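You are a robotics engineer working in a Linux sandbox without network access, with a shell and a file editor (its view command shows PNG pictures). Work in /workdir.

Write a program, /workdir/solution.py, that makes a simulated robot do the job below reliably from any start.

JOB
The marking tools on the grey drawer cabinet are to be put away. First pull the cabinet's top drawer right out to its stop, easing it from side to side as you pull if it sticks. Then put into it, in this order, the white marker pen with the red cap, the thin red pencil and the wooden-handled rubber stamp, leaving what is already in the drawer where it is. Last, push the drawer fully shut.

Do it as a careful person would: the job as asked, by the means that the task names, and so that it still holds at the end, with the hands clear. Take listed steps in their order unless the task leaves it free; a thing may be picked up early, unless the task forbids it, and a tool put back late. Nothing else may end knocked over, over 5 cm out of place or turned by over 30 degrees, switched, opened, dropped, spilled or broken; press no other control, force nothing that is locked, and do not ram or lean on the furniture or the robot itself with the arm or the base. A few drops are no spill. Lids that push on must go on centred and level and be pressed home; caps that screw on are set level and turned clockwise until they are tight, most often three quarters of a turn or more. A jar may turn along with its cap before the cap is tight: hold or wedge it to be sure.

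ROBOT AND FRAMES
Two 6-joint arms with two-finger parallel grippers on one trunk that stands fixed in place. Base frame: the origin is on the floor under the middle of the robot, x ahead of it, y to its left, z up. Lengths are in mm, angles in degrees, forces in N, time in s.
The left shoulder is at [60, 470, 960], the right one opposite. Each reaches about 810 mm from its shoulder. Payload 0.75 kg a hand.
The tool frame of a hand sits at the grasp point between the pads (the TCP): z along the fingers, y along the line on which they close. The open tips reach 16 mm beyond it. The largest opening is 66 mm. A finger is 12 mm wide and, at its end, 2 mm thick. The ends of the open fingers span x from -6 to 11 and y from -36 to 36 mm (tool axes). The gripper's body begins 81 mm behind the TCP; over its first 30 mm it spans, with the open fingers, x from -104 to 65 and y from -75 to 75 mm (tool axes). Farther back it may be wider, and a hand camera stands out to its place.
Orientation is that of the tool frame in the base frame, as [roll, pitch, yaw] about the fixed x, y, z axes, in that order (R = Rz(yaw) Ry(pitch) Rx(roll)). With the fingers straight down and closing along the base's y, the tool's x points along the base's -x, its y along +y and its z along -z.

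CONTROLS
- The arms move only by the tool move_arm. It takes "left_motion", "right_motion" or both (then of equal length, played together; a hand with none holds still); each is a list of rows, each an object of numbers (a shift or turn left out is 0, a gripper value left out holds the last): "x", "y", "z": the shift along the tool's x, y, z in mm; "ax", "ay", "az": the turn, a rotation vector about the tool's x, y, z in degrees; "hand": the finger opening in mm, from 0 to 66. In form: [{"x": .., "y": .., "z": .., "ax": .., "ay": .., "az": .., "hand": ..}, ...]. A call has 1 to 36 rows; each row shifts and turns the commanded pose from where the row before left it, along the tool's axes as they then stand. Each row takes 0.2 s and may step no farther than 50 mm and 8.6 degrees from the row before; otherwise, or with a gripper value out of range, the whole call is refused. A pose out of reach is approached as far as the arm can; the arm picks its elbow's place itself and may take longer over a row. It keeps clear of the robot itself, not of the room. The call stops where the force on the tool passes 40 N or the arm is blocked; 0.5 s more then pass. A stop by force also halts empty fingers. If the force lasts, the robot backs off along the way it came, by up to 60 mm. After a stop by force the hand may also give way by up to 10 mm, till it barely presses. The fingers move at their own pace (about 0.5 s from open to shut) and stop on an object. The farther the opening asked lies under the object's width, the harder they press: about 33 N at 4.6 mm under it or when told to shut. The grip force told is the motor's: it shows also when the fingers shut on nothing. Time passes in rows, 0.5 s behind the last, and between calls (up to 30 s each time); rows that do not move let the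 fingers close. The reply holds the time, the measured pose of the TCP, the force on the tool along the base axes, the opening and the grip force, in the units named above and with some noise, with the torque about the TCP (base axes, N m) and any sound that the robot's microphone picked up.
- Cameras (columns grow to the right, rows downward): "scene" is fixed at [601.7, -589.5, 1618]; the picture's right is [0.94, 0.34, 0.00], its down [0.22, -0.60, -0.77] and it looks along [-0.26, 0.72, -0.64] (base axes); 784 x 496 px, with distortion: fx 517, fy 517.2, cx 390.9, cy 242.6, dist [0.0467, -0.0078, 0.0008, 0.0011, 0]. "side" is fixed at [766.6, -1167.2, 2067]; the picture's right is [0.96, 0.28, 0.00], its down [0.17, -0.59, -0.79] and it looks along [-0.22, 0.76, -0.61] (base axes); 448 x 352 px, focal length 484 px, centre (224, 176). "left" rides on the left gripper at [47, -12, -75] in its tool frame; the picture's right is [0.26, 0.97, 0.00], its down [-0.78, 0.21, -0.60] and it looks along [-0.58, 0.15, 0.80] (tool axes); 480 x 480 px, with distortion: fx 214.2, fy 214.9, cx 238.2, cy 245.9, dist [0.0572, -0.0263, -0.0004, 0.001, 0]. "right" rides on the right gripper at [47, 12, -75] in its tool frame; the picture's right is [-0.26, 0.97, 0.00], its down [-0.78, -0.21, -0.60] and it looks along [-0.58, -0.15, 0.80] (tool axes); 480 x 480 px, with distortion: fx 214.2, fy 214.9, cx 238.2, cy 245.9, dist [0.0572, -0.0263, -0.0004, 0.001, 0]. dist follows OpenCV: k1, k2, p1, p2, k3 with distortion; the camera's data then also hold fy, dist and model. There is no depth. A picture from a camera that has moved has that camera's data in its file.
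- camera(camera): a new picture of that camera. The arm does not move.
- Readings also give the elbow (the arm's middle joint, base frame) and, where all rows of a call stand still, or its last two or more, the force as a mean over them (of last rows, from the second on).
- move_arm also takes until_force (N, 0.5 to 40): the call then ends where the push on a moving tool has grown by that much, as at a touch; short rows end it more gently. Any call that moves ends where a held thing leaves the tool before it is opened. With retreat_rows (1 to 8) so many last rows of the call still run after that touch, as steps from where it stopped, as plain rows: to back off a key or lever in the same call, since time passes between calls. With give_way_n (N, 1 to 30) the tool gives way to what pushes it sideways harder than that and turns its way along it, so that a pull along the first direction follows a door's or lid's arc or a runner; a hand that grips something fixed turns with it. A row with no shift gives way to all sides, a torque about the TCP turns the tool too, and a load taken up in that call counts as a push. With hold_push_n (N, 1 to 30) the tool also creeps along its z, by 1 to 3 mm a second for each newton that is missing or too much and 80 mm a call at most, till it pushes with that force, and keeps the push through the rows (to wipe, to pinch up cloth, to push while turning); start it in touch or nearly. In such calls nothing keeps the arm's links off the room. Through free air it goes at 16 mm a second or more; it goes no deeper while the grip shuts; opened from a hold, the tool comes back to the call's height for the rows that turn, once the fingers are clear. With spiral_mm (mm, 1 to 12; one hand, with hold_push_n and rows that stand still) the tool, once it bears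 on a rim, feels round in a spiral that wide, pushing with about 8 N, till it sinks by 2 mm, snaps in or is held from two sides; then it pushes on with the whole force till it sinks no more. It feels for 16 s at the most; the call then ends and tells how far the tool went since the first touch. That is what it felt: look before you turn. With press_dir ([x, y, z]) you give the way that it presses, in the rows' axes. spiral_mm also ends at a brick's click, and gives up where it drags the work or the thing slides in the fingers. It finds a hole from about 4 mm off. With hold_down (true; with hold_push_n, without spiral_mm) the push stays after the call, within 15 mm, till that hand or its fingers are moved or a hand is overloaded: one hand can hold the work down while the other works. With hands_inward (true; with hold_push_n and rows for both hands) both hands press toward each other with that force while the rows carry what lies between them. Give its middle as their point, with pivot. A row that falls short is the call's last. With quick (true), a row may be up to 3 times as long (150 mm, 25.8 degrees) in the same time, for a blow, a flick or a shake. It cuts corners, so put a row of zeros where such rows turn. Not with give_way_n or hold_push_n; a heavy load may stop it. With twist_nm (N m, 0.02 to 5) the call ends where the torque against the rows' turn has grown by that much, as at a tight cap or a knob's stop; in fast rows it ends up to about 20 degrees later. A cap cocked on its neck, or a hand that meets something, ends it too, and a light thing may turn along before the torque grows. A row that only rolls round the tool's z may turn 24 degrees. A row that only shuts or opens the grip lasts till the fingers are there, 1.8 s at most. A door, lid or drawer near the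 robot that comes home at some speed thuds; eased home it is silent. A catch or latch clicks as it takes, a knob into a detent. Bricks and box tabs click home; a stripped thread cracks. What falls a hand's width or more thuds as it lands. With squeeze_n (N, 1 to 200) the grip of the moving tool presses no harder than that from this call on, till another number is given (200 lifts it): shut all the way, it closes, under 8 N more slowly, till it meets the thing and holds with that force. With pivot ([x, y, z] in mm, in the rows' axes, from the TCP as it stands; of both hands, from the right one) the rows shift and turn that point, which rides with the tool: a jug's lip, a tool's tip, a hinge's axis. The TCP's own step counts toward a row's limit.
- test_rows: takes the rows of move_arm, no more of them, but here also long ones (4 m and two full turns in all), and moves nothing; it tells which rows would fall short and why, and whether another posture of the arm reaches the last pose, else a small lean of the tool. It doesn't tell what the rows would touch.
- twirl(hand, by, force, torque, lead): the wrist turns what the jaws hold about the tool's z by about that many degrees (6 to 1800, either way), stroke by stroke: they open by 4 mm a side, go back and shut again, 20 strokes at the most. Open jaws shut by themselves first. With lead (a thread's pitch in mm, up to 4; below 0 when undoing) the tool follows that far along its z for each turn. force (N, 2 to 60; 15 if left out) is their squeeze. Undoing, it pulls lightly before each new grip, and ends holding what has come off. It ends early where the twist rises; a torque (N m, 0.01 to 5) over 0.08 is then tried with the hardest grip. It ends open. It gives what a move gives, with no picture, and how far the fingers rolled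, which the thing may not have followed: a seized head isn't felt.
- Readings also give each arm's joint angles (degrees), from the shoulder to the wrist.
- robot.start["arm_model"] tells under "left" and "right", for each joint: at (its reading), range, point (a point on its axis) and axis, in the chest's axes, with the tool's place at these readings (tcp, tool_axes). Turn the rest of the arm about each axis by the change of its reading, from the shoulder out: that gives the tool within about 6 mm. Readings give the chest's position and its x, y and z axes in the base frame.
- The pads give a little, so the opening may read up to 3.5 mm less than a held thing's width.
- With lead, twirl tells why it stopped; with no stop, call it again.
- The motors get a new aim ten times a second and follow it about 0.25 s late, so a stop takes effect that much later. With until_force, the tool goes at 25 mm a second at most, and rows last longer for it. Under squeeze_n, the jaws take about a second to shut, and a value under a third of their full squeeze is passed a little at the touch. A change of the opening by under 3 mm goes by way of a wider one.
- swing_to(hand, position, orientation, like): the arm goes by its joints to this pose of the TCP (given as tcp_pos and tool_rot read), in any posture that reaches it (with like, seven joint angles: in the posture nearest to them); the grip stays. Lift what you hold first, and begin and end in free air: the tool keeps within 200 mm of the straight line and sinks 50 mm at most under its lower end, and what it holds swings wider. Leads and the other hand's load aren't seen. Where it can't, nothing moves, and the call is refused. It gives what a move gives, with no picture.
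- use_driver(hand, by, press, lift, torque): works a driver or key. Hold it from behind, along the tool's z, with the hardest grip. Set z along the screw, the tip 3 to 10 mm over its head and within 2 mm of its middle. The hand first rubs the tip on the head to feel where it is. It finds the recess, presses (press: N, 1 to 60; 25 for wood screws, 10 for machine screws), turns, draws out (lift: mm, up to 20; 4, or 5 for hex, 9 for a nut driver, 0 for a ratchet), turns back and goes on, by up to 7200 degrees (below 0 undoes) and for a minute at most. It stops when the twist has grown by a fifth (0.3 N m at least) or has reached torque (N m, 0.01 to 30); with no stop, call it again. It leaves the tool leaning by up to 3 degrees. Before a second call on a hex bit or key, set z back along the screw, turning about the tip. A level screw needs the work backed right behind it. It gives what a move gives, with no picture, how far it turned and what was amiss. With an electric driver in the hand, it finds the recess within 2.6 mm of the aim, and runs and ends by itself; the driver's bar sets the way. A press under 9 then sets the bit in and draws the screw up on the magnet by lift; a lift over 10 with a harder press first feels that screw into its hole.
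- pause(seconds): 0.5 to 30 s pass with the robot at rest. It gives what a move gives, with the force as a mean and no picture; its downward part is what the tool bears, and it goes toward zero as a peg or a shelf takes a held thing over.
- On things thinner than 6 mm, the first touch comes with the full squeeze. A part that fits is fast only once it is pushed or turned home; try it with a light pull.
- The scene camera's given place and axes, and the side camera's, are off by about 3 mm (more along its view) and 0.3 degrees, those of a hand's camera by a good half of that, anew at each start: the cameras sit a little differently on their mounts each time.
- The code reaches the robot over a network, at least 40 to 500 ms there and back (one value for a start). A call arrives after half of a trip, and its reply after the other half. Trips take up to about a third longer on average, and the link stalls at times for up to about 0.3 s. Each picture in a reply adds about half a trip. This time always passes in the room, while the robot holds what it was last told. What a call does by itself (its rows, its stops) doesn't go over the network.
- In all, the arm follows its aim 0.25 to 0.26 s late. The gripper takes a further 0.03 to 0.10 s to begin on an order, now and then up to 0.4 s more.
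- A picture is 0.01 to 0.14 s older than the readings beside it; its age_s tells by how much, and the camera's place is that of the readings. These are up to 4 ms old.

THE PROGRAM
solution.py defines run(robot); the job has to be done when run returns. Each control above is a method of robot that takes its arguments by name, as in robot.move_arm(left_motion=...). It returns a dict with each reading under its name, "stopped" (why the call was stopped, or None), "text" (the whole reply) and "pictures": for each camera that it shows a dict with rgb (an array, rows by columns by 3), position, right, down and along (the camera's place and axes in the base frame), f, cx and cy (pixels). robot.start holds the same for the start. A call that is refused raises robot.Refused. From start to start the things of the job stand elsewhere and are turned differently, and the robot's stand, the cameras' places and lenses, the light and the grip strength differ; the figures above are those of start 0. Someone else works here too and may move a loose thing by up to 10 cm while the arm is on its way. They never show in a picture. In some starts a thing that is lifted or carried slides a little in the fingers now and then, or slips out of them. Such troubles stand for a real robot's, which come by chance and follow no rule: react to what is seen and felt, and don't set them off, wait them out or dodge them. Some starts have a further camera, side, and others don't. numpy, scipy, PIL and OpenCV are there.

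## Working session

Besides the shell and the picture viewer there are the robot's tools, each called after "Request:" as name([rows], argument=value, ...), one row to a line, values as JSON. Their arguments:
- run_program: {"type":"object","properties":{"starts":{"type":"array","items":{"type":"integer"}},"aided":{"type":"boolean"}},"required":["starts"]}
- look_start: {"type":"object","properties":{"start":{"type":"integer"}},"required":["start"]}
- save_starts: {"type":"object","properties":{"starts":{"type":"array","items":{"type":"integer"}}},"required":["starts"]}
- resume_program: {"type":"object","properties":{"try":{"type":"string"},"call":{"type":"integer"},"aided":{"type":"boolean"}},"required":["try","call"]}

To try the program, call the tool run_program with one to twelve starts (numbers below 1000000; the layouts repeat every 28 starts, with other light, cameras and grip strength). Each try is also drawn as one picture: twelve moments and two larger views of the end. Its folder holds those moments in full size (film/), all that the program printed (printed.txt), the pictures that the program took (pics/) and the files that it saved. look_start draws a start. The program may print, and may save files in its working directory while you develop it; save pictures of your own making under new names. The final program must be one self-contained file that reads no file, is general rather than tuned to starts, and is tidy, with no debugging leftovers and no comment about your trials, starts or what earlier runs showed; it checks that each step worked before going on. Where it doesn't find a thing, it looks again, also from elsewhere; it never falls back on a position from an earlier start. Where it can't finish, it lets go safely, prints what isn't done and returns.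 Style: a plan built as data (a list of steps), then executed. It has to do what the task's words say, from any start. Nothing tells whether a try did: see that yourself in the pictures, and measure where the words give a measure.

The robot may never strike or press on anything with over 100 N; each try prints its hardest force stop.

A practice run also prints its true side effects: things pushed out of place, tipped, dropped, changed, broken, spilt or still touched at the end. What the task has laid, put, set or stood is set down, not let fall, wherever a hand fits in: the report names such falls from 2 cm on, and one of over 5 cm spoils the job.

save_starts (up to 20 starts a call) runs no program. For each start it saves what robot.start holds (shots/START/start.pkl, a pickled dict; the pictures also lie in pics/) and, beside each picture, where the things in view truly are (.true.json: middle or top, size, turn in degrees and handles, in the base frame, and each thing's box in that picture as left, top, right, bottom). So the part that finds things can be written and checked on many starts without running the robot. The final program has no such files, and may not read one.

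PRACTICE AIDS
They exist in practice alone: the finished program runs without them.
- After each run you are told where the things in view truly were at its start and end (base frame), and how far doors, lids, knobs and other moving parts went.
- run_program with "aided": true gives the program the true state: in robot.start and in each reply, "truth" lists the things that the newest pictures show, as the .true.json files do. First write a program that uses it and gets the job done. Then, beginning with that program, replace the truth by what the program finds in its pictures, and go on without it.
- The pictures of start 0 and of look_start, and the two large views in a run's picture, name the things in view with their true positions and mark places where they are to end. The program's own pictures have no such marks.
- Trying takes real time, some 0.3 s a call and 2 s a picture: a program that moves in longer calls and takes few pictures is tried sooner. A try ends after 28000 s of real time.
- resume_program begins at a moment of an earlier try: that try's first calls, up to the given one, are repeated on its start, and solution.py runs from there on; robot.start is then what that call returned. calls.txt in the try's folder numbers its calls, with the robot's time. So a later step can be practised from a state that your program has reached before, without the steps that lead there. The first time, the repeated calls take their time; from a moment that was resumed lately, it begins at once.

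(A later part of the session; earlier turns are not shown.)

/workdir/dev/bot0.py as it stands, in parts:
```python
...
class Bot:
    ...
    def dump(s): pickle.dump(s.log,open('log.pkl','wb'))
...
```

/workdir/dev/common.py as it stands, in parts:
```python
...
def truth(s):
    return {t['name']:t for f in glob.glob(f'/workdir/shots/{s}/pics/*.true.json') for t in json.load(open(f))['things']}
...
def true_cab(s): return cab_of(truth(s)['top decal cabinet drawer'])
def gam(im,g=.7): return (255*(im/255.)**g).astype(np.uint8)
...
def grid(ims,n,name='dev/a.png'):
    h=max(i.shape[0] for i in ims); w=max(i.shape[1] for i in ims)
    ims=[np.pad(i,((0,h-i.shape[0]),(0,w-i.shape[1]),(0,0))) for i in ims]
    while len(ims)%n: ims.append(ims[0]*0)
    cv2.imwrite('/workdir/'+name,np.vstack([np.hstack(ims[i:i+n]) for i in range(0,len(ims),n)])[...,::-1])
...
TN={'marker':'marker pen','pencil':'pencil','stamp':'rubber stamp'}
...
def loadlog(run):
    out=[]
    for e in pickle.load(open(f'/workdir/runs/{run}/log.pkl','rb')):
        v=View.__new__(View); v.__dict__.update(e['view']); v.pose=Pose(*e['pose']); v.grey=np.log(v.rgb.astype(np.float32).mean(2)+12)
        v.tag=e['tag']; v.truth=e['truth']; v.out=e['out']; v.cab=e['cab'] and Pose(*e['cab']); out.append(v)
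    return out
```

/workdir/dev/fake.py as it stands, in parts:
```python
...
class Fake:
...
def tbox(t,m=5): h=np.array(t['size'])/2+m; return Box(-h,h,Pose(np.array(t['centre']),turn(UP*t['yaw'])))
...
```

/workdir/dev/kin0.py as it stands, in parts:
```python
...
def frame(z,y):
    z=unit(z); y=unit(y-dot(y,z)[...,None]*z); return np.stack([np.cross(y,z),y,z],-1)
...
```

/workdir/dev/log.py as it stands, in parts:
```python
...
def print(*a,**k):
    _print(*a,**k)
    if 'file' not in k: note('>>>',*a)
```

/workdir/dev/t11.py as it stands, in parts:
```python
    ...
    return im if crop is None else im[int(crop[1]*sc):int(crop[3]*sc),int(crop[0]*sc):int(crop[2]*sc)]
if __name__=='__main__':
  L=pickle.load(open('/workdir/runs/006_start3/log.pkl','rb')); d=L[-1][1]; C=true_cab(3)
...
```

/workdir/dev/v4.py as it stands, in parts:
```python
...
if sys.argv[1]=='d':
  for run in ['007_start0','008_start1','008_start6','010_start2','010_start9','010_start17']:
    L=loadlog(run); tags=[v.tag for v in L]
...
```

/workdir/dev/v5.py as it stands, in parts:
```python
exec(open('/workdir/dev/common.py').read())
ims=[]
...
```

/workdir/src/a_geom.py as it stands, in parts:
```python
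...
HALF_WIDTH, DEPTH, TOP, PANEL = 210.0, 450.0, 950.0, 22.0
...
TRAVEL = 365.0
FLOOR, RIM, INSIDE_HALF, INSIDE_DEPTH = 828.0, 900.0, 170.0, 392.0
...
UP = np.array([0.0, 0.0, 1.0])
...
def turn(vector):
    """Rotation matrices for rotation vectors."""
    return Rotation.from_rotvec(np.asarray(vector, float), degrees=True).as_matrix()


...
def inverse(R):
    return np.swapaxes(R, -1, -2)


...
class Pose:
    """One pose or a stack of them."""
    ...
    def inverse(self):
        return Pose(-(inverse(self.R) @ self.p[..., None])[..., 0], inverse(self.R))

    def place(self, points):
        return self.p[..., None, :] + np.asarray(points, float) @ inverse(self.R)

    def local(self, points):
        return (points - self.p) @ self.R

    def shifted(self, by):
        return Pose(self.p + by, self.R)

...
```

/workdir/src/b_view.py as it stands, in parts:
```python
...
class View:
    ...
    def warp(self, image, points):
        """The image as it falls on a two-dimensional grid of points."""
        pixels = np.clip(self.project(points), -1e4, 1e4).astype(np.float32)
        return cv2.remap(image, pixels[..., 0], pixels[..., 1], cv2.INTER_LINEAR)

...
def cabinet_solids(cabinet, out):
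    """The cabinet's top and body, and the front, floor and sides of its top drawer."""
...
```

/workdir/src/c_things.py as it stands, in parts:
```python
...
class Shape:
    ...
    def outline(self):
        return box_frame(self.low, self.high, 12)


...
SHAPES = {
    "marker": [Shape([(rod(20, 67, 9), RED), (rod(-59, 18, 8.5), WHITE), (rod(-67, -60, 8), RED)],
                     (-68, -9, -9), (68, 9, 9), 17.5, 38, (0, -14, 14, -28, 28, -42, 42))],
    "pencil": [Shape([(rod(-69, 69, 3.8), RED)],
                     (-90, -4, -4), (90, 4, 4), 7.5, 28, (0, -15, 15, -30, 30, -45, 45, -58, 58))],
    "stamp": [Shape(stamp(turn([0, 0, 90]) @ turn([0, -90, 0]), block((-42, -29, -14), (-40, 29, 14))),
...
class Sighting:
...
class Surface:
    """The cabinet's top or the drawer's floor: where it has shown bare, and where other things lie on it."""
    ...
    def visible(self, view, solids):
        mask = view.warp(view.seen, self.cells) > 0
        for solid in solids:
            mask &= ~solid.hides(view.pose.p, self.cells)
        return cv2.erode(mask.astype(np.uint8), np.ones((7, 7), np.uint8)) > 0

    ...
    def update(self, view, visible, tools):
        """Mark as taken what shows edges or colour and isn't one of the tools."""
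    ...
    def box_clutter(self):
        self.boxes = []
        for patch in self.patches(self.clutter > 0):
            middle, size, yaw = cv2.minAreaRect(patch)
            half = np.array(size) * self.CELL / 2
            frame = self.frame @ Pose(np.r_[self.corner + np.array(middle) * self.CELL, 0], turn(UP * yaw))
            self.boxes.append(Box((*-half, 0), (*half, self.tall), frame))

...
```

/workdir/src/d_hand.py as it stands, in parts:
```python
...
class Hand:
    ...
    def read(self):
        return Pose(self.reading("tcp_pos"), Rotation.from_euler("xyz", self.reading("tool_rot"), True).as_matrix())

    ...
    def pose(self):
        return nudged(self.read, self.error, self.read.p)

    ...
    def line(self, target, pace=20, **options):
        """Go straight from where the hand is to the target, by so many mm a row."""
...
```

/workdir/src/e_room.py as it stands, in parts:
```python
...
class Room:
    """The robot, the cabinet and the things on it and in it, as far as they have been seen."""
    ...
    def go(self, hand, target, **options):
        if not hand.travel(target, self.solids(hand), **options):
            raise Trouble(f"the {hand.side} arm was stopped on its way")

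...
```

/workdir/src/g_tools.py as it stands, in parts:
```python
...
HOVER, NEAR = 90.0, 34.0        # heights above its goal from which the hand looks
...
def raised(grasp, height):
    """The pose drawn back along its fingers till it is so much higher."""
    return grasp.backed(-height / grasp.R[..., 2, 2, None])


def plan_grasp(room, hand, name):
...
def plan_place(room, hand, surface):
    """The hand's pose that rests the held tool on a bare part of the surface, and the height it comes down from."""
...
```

```bash
cd /workdir && cat >> dev/fake.py <<'E'
def note_found(*a): pass
def note_scan(*a): pass
Fake.Refused=RuntimeError
Fake.swing_to=lambda s,**k:s.d
def toolroom(n,rng=None):
    room=Room(Fake(n)); C=room.cabinet=true_cab(n); T=truth(n); room.out=TRAVEL
    room.top=Surface(C,(-HALF_WIDTH,0),(HALF_WIDTH,DEPTH),TOP,(30,12),80); room.top.boxes=[tbox(t,8) for k,t in T.items() if 'tape' in k]
    f=room.floor=Surface(C,(-INSIDE_HALF,-350),(INSIDE_HALF,0),FLOOR,(6,6),45)
    L=C.local(f.cells); f.clutter[:]=-1
    f.clutter[(np.hypot(L[...,0]+76,L[...,1]+223)<52)|(np.hypot(L[...,0]-85,L[...,1]+230)<56)|((abs(L[...,0]-85)<25)&(abs(L[...,1]+140)<70))]=1; f.box_clutter()
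    for k,tn in TN.items():
        t=T[tn]; sh=SHAPES[k][0]; room.tools[k]=Sighting(sh,Pose(np.array([*t['centre'][:2],TOP+sh.height]),turn(UP*t['yaw'])),1,1)
    return room
E
cat > dev/t16.py <<'E'
exec(open('/workdir/dev/fake.py').read())
_note=note; O=[]
def note(*a):
    if a[0] in('grasp','place'): O.append(' '.join(str(round(float(x))) if isinstance(x,(float,np.floating)) else str(x) for x in a[1:]))
for n in map(int,sys.argv[1:]):
    room=toolroom(n); h=room.picker; t=time.time()
    for name in SHAPES:
        O.clear()
        try:
            g=plan_grasp(room,h,name); tool=room.tools[name]; h.opening=tool.shape.opening
            room.go(h,raised(g,HOVER)); h.line(g); room.tools.pop(name); tool.pose=g.inverse()@tool.pose; room.held=(name,tool); h.load=tool.pose.place(tool.shape.outline())
            h.line(raised(g,30)); P,drop=plan_place(room,h,room.floor); k=len(room.robot.trace); room.go(h,P.shifted(UP*drop),pace=22)
            tr=np.array(room.robot.trace[k:]); h.line(P)
            tool.pose=P@tool.pose; room.tools[name]=tool; room.held=None; h.load=np.zeros((0,3)); h.line(P.shifted(UP*drop))
            print(n,' | '.join(O),'rows',len(tr),'high',round(tr[:,2].max()-g.p[2]))
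        except Trouble as e: print(n,name,'TROUBLE',e,O)
    print('  t',round(time.time()-t))
E
(python dev/t16.py $(seq 0 13) > dev/o1.txt 2>&1 &  python dev/t16.py $(seq 14 27) > dev/o2.txt 2>&1; wait); cat dev/o1.txt dev/o2.txt | grep -v '^  t' | sed 's/  */ /g'; grep '^  t' dev/o1.txt | tr '\n' ' '
```

```text
0 marker [-1.4 0. 7.8] [ 0.2 0.1 -1. ] gap 36 slack 27 awk 1 | [ -67.3 -105.6 844.8] gap 32 way 22 rows 12 high 31
0 pencil TROUBLE no room for the pencil ['pencil [ 0. 0. 12.] [ 0. 0. -1.] gap 18 slack 32 awk 0']
0 stamp [-0. -0. -3.] [ 0. 0. -1.] gap 36 slack 28 awk 0 | [-52. -50. 887.] gap 11 way 15 rows 15 high 56
1 marker [0. 0. 7.] [ 0. 0. -1.] gap 36 slack 33 awk 0 | [-80. -92. 844.] gap 32 way 21 rows 10 high 37
1 pencil TROUBLE no room for the pencil ['pencil [19.8 0. 13.1] [-0.3 0.1 -0.9] gap 18 slack 13 awk 2']
1 stamp [-0. -0. -3.] [ 0. 0. -1.] gap 36 slack 28 awk 0 | [-52. -50. 887.] gap 11 way 16 rows 20 high 57
2 marker [0. 0. 7.] [ 0. 0. -1.] gap 36 slack 32 awk 0 | [-80. -92. 844.] gap 32 way 21 rows 17 high 35
2 pencil TROUBLE no room for the pencil ['pencil [34.8 0. 13.1] [-0. -0.3 -0.9] gap 21 slack 41 awk 3']
2 stamp [-0. -0. -3.] [ 0. 0. -1.] gap 36 slack 27 awk 0 | [-52. -50. 887.] gap 11 way 16 rows 34 high 45
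3 marker [0. 0. 7.] [ 0. 0. -1.] gap 36 slack 21 awk 0 | [-80. -92. 844.] gap 32 way 21 rows 9 high 31
3 pencil TROUBLE no room for the pencil ['pencil [-30. -0. 12.] [ 0. 0. -1.] gap 19 slack 36 awk 2']
3 stamp [-0. -0. -3.] [ 0. 0. -1.] gap 36 slack 28 awk 0 | [-38. -50. 887.] gap 14 way 17 rows 36 high 61
4 marker [0. 0. 7.] [ 0. 0. -1.] gap 36 slack 32 awk 0 | [ -66. -106. 844.] gap 32 way 25 rows 21 high 34
4 pencil TROUBLE no room for the pencil ['pencil [ 0. 0. 12.] [ 0. 0. -1.] gap 23 slack 36 awk 0']
4 stamp [-0. -0. -3.] [ 0. 0. -1.] gap 36 slack 28 awk 0 | [-108. -50. 887.] gap 10 way 13 rows 16 high 37
5 marker [-2.4 -3.7 12.9] [ 0.2 -0.2 -0.9] gap 36 slack 12 awk 8 | [ -63.6 -116.3 849.9] gap 30 way 15 rows 13 high 30
5 pencil TROUBLE no room for the pencil ['pencil [ 0. 0. 12.] [ 0. 0. -1.] gap 18 slack 26 awk 0']
5 stamp [-0. -0. -3.] [ 0. 0. -1.] gap 36 slack 22 awk 0 | [-108. -50. 887.] gap 11 way 17 rows 16 high 31
6 marker [0. 0. 7.] [ 0. 0. -1.] gap 36 slack 32 awk 0 | [-94. -92. 844.] gap 23 way 17 rows 36 high 99
6 pencil TROUBLE no room for the pencil ['pencil [ 0. 0. 12.] [ 0. 0. -1.] gap 36 slack 16 awk 0']
6 stamp TROUBLE no room for the stamp ['stamp [-0. -0. -3.] [ 0. 0. -1.] gap 36 slack 23 awk 0']
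7 marker [-2.9 0. 8.1] [ 0.2 -0.3 -0.9] gap 34 slack 12 awk 1 | [-54.5 -93.5 845.1] gap 43 way 20 rows 20 high 148
7 pencil TROUBLE no room for the pencil ['pencil [ 0. 0. 12.] [ 0. 0. -1.] gap 36 slack 36 awk 0']
7 stamp [-0. -0. -3.] [ 0.2 -0.1 -1. ] gap 36 slack 31 awk 1 | [-108. -50. 887.] gap 18 way 16 rows 21 high 30
8 marker [1.4 0. 7.8] [ 0.2 0.1 -1. ] gap 36 slack 27 awk 1 | [-67.2 -92.7 844.8] gap 37 way 24 rows 11 high 31
8 pencil TROUBLE no room for the pencil ['pencil [ 0. 0. 12.] [ 0. 0. -1.] gap 18 slack 27 awk 0']
8 stamp [-0. -0. -3.] [ 0. 0. -1.] gap 36 slack 27 awk 0 | [-108. -50. 887.] gap 20 way 17 rows 16 high 36
9 marker TROUBLE no room for the marker ['marker [2.9 0. 8.1] [-0. -0.3 -0.9] gap 36 slack 16 awk 1']
9 pencil TROUBLE no room for the pencil ['pencil [ 2.3 0. 12.8] [-0.1 -0.1 -1. ] gap 16 slack 24 awk 1']
9 stamp TROUBLE no room for the stamp ['stamp [-0. -0. -3.] [ 0. 0. -1.] gap 36 slack 19 awk 0']
10 marker [9.5 0. 7.9] [ 0.4 0.2 -0.9] gap 17 slack 22 awk 3 | [-43.8 -73.3 844.9] gap 30 way 20 rows 10 high 54
10 pencil TROUBLE no room for the pencil ['pencil [ 0. 0. 12.] [ 0. 0. -1.] gap 30 slack 34 awk 0']
10 stamp [-0. -0. -3.] [ 0. 0. -1.] gap 36 slack 20 awk 0 | [-108. -50. 887.] gap 8 way 11 rows 23 high 30
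11 marker [-2.9 0. 8.1] [ 0.2 -0.3 -0.9] gap 34 slack 19 awk 1 | [ -54.5 -118.5 845.1] gap 26 way 16 rows 11 high 30
11 pencil TROUBLE no room for the pencil ['pencil [ 0. 0. 12.] [ 0. 0. -1.] gap 26 slack 28 awk 0']
11 stamp TROUBLE no room for the stamp ['stamp [-0. -0. -3.] [ 0. 0. -1.] gap 36 slack 24 awk 0']
12 marker [0. 0. 7.] [ 0. 0. -1.] gap 36 slack 12 awk 0 | [ -66. -106. 844.] gap 32 way 25 rows 15 high 30
12 pencil TROUBLE no room for the pencil ['pencil [ 0. 0. 12.] [ 0. 0. -1.] gap 36 slack 13 awk 0']
12 stamp [-0. -0. -3.] [ 0. 0. -1.] gap 36 slack 26 awk 0 | [-108. -50. 887.] gap 9 way 12 rows 41 high 38
13 marker [0. 0. 7.] [ 0. 0. -1.] gap 23 slack 26 awk 0 | [ -66. -106. 844.] gap 32 way 25 rows 11 high 31
13 pencil TROUBLE no room for the pencil ['pencil [ 0. 0. 12.] [ 0. 0. -1.] gap 36 slack 32 awk 0']
13 stamp [-0. -0. -3.] [ 0. 0. -1.] gap 36 slack 27 awk 0 | [-94. -50. 887.] gap 20 way 22 rows 6 high 35
14 marker [1.4 0. 7.8] [ 0.2 -0. -1. ] gap 36 slack 16 awk 1 | [ -67.3 -105.6 844.8] gap 32 way 22 rows 12 high 48
14 pencil TROUBLE no room for the pencil ['pencil [ 0. 0. 12.] [ 0. 0. -1.] gap 34 slack 35 awk 0']
14 stamp [-0. -0. -3.] [ 0. 0. -1.] gap 36 slack 21 awk 0 | [-52. -50. 887.] gap 11 way 14 rows 9 high 34
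15 marker [-1.4 0. 7.8] [ 0.1 -0.1 -1. ] gap 23 slack 30 awk 1 | [-67.2 -92.7 844.8] gap 37 way 24 rows 13 high 30
15 pencil TROUBLE no room for the pencil ['pencil [ 0. 0. 12.] [ 0. 0. -1.] gap 29 slack 28 awk 0']
15 stamp [-0. -0. -3.] [ 0. 0. -1.] gap 36 slack 25 awk 0 | [-108. -50. 887.] gap 11 way 16 rows 6 high 34
16 marker [-2.9 0. 8.1] [ 0.3 0.1 -0.9] gap 34 slack 28 awk 1 | [-54.5 -93.5 845.1] gap 43 way 20 rows 9 high 30
16 pencil TROUBLE no room for the pencil ['pencil [ 0. 0. 12.] [ 0. 0. -1.] gap 23 slack 20 awk 0']
16 stamp [-0. -0. -3.] [ 0. 0. -1.] gap 36 slack 24 awk 0 | [-94. -50. 887.] gap 21 way 22 rows 12 high 33
17 marker [-1.9 1.5 10.6] [-0.1 0.2 -1. ] gap 16 slack 20 awk 4 | [-64.1 -93.5 847.6] gap 32 way 28 rows 13 high 31
17 pencil TROUBLE no room for the pencil ['pencil [ 0. 0. 12.] [ 0. 0. -1.] gap 36 slack 26 awk 0']
17 stamp [-0. -0. -3.] [ 0. 0. -1.] gap 36 slack 25 awk 0 | [ -94. -134. 887.] gap 13 way 16 rows 13 high 31
18 marker TROUBLE no room for the marker ['marker [4.5 0. 7.9] [ 0. -0.5 -0.9] gap 17 slack 22 awk 2']
18 pencil [-15. -0. 12.] [ 0. 0. -1.] gap 17 slack 35 awk 1 | [-65. -99.5 844. ] gap 34 way 18 rows 9 high 38
18 stamp [-0. -0. -3.] [ 0. 0. -1.] gap 36 slack 25 awk 0 | [-94. -50. 887.] gap 12 way 18 rows 10 high 32
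19 marker [0. 0. 7.] [ 0. 0. -1.] gap 18 slack 26 awk 0 | [ -66. -106. 844.] gap 32 way 25 rows 16 high 31
19 pencil TROUBLE no room for the pencil ['pencil [ 0. 0. 12.] [ 0. 0. -1.] gap 20 slack 31 awk 0']
19 stamp [-0. -0. -3.] [ 0. 0. -1.] gap 36 slack 27 awk 0 | [-94. -50. 887.] gap 20 way 22 rows 23 high 34
20 marker [0. 0. 7.] [ 0. 0. -1.] gap 36 slack 31 awk 0 | [ -66. -106. 844.] gap 32 way 25 rows 7 high 33
20 pencil TROUBLE no room for the pencil ['pencil [34.8 0. 13.1] [-0.2 0.3 -0.9] gap 16 slack 21 awk 3']
20 stamp [-0. -0. -3.] [ 0. 0. -1.] gap 36 slack 27 awk 0 | [-94. -50. 887.] gap 14 way 17 rows 15 high 46
21 marker [0. 0. 7.] [ 0. 0. -1.] gap 30 slack 28 awk 0 | [-80. -92. 844.] gap 32 way 21 rows 15 high 32
21 pencil TROUBLE no room for the pencil ['pencil [ 0. 0. 12.] [ 0. 0. -1.] gap 19 slack 17 awk 0']
21 stamp [-0. -0. -3.] [ 0. 0. -1.] gap 36 slack 24 awk 0 | [-52. -50. 887.] gap 12 way 18 rows 38 high 55
22 marker [-1.4 0. 7.8] [ 0.2 -0. -1. ] gap 22 slack 18 awk 1 | [ -67.4 -106. 844.8] gap 32 way 23 rows 8 high 30
22 pencil TROUBLE no room for the pencil ['pencil [ 0. 0. 12.] [ 0. 0. -1.] gap 32 slack 28 awk 0']
22 stamp [-0. -0. -3.] [ 0. 0. -1.] gap 36 slack 23 awk 0 | [-108. -50. 887.] gap 10 way 13 rows 15 high 32
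23 marker [-1.9 -1.5 10.6] [ 0.1 -0.2 -1. ] gap 36 slack 12 awk 4 | [-67.9 -79.5 847.6] gap 32 way 15 rows 41 high 51
23 pencil TROUBLE no room for the pencil ['pencil [ 0. 0. 12.] [ 0. 0. -1.] gap 16 slack 33 awk 0']
23 stamp [-0. -0. -3.] [ 0. 0. -1.] gap 36 slack 26 awk 0 | [-122. -120. 887.] gap 13 way 16 rows 13 high 41
24 marker [42. 0. 7.] [ 0. 0. -1.] gap 17 slack 19 awk 3 | [-74.4 -99. 844. ] gap 30 way 20 rows 13 high 31
24 pencil TROUBLE no room for the pencil ['pencil [ 0. 0. 12.] [ 0. 0. -1.] gap 36 slack 35 awk 0']
24 stamp [-0. -0. -3.] [ 0. 0. -1.] gap 36 slack 26 awk 0 | [-108. -50. 887.] gap 12 way 15 rows 22 high 34
25 marker [4.5 0. 7.9] [-0.1 -0.5 -0.9] gap 34 slack 12 awk 2 | [-13.9 -66.3 844.9] gap 16 way 10 rows 38 high 99
25 pencil [ 0. 0. 12.] [ 0. 0. -1.] gap 23 slack 17 awk 0 | [-108. -106. 844.] gap 10 way 12 rows 23 high 42
25 stamp TROUBLE no room for the stamp ['stamp [-0. -0. -3.] [ 0. 0. -1.] gap 36 slack 27 awk 0']
26 marker [-4. 1.5 10.8] [ 0.3 0.2 -0.9] gap 36 slack 16 awk 5 | [-55.9 -93.7 847.8] gap 27 way 17 rows 9 high 30
26 pencil TROUBLE no room for the pencil ['pencil [ 0. 0. 12.] [ 0. 0. -1.] gap 36 slack 35 awk 0']
26 stamp [-0. -0. -3.] [ 0. 0. -1.] gap 36 slack 22 awk 0 | [-94. -50. 887.] gap 17 way 20 rows 12 high 32
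27 marker [-1.4 0. 7.8] [ 0.2 0. -1. ] gap 36 slack 12 awk 1 | [-67.2 -92.7 844.8] gap 37 way 24 rows 12 high 30
27 pencil TROUBLE no room for the pencil ['pencil [ 0. 0. 12.] [ 0. 0. -1.] gap 24 slack 31 awk 0']
27 stamp [-0. -0. -3.] [ 0. 0. -1.] gap 36 slack 25 awk 0 | [-108. -50. 887.] gap 10 way 13 rows 11 high 33
  t 7   t 4   t 5   t 4   t 4   t 4   t 5   t 6   t 4   t 3   t 6   t 5   t 4   t 5 
```

```bash
cd /workdir && cat > dev/v6.py <<'E'
exec(open('/workdir/dev/common.py').read())
def pic(f,v):
    im=gam(v.warp(v.rgb,f.cells),.6).astype(float)
    im[f.clutter>0,0]+=70; im[f.clutter==0,2]+=90
    im=im.clip(0,255).astype(np.uint8)
    for b in f.boxes:
        c=b.frame.place([(sx*b.half[0],sy*b.half[1],0) for sx,sy in((1,1),(1,-1),(-1,-1),(-1,1))])
        cv2.polylines(im,[((f.frame.local(c)[:,:2]-f.corner)/2).astype(np.int32)],True,(0,255,0),1)
    return np.pad(im[::-1],((2,2),(2,2),(0,0)))
if __name__=='__main__':
  ims=[]; M={}
  for run in ['007_start0','008_start1','008_start6','010_start2','010_start9','010_start17']:
    L=loadlog(run); tags=[v.tag for v in L]; i=tags.index('scene1'); C=L[i].cab
    f=Surface(C,(-INSIDE_HALF,-350),(INSIDE_HALF,0),FLOOR,(6,6),45)
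    for v in L[i:i+3]:
        vis=f.visible(v,cabinet_solids(C,365))
        if vis.mean()>.04: f.update(v,vis,[])
        f.box_clutter(); ims.append(pic(f,v)); print(run,v.tag,round(vis.mean(),2),(f.clutter==0).mean().round(2))
        if len(ims)%3==2: M[run]=f.clutter.copy()
  pickle.dump(M,open('dev/clutter.pkl','wb'))
  grid([cv2.resize(i,None,fx=1.5,fy=1.5) for i in ims],6)
E
python dev/v6.py
```

```text
007_start0 scene1 0.82 0.18
007_start0 look5 0.93 0.0
007_start0 look6 0.59 0.0
008_start1 scene1 0.81 0.19
008_start1 look3 0.89 0.07
008_start1 look4 0.6 0.0
008_start6 scene1 0.77 0.23
008_start6 look3 0.95 0.0
008_start6 look4 0.44 0.0
010_start2 scene1 0.67 0.33
010_start2 look3 0.93 0.04
010_start2 look4 0.6 0.0
010_start9 scene1 0.92 0.08
010_start9 look5 0.93 0.0
010_start9 look6 0.67 0.0
010_start17 scene1 0.62 0.38
010_start17 look5 0.92 0.08
010_start17 look6 0.53 0.0
```

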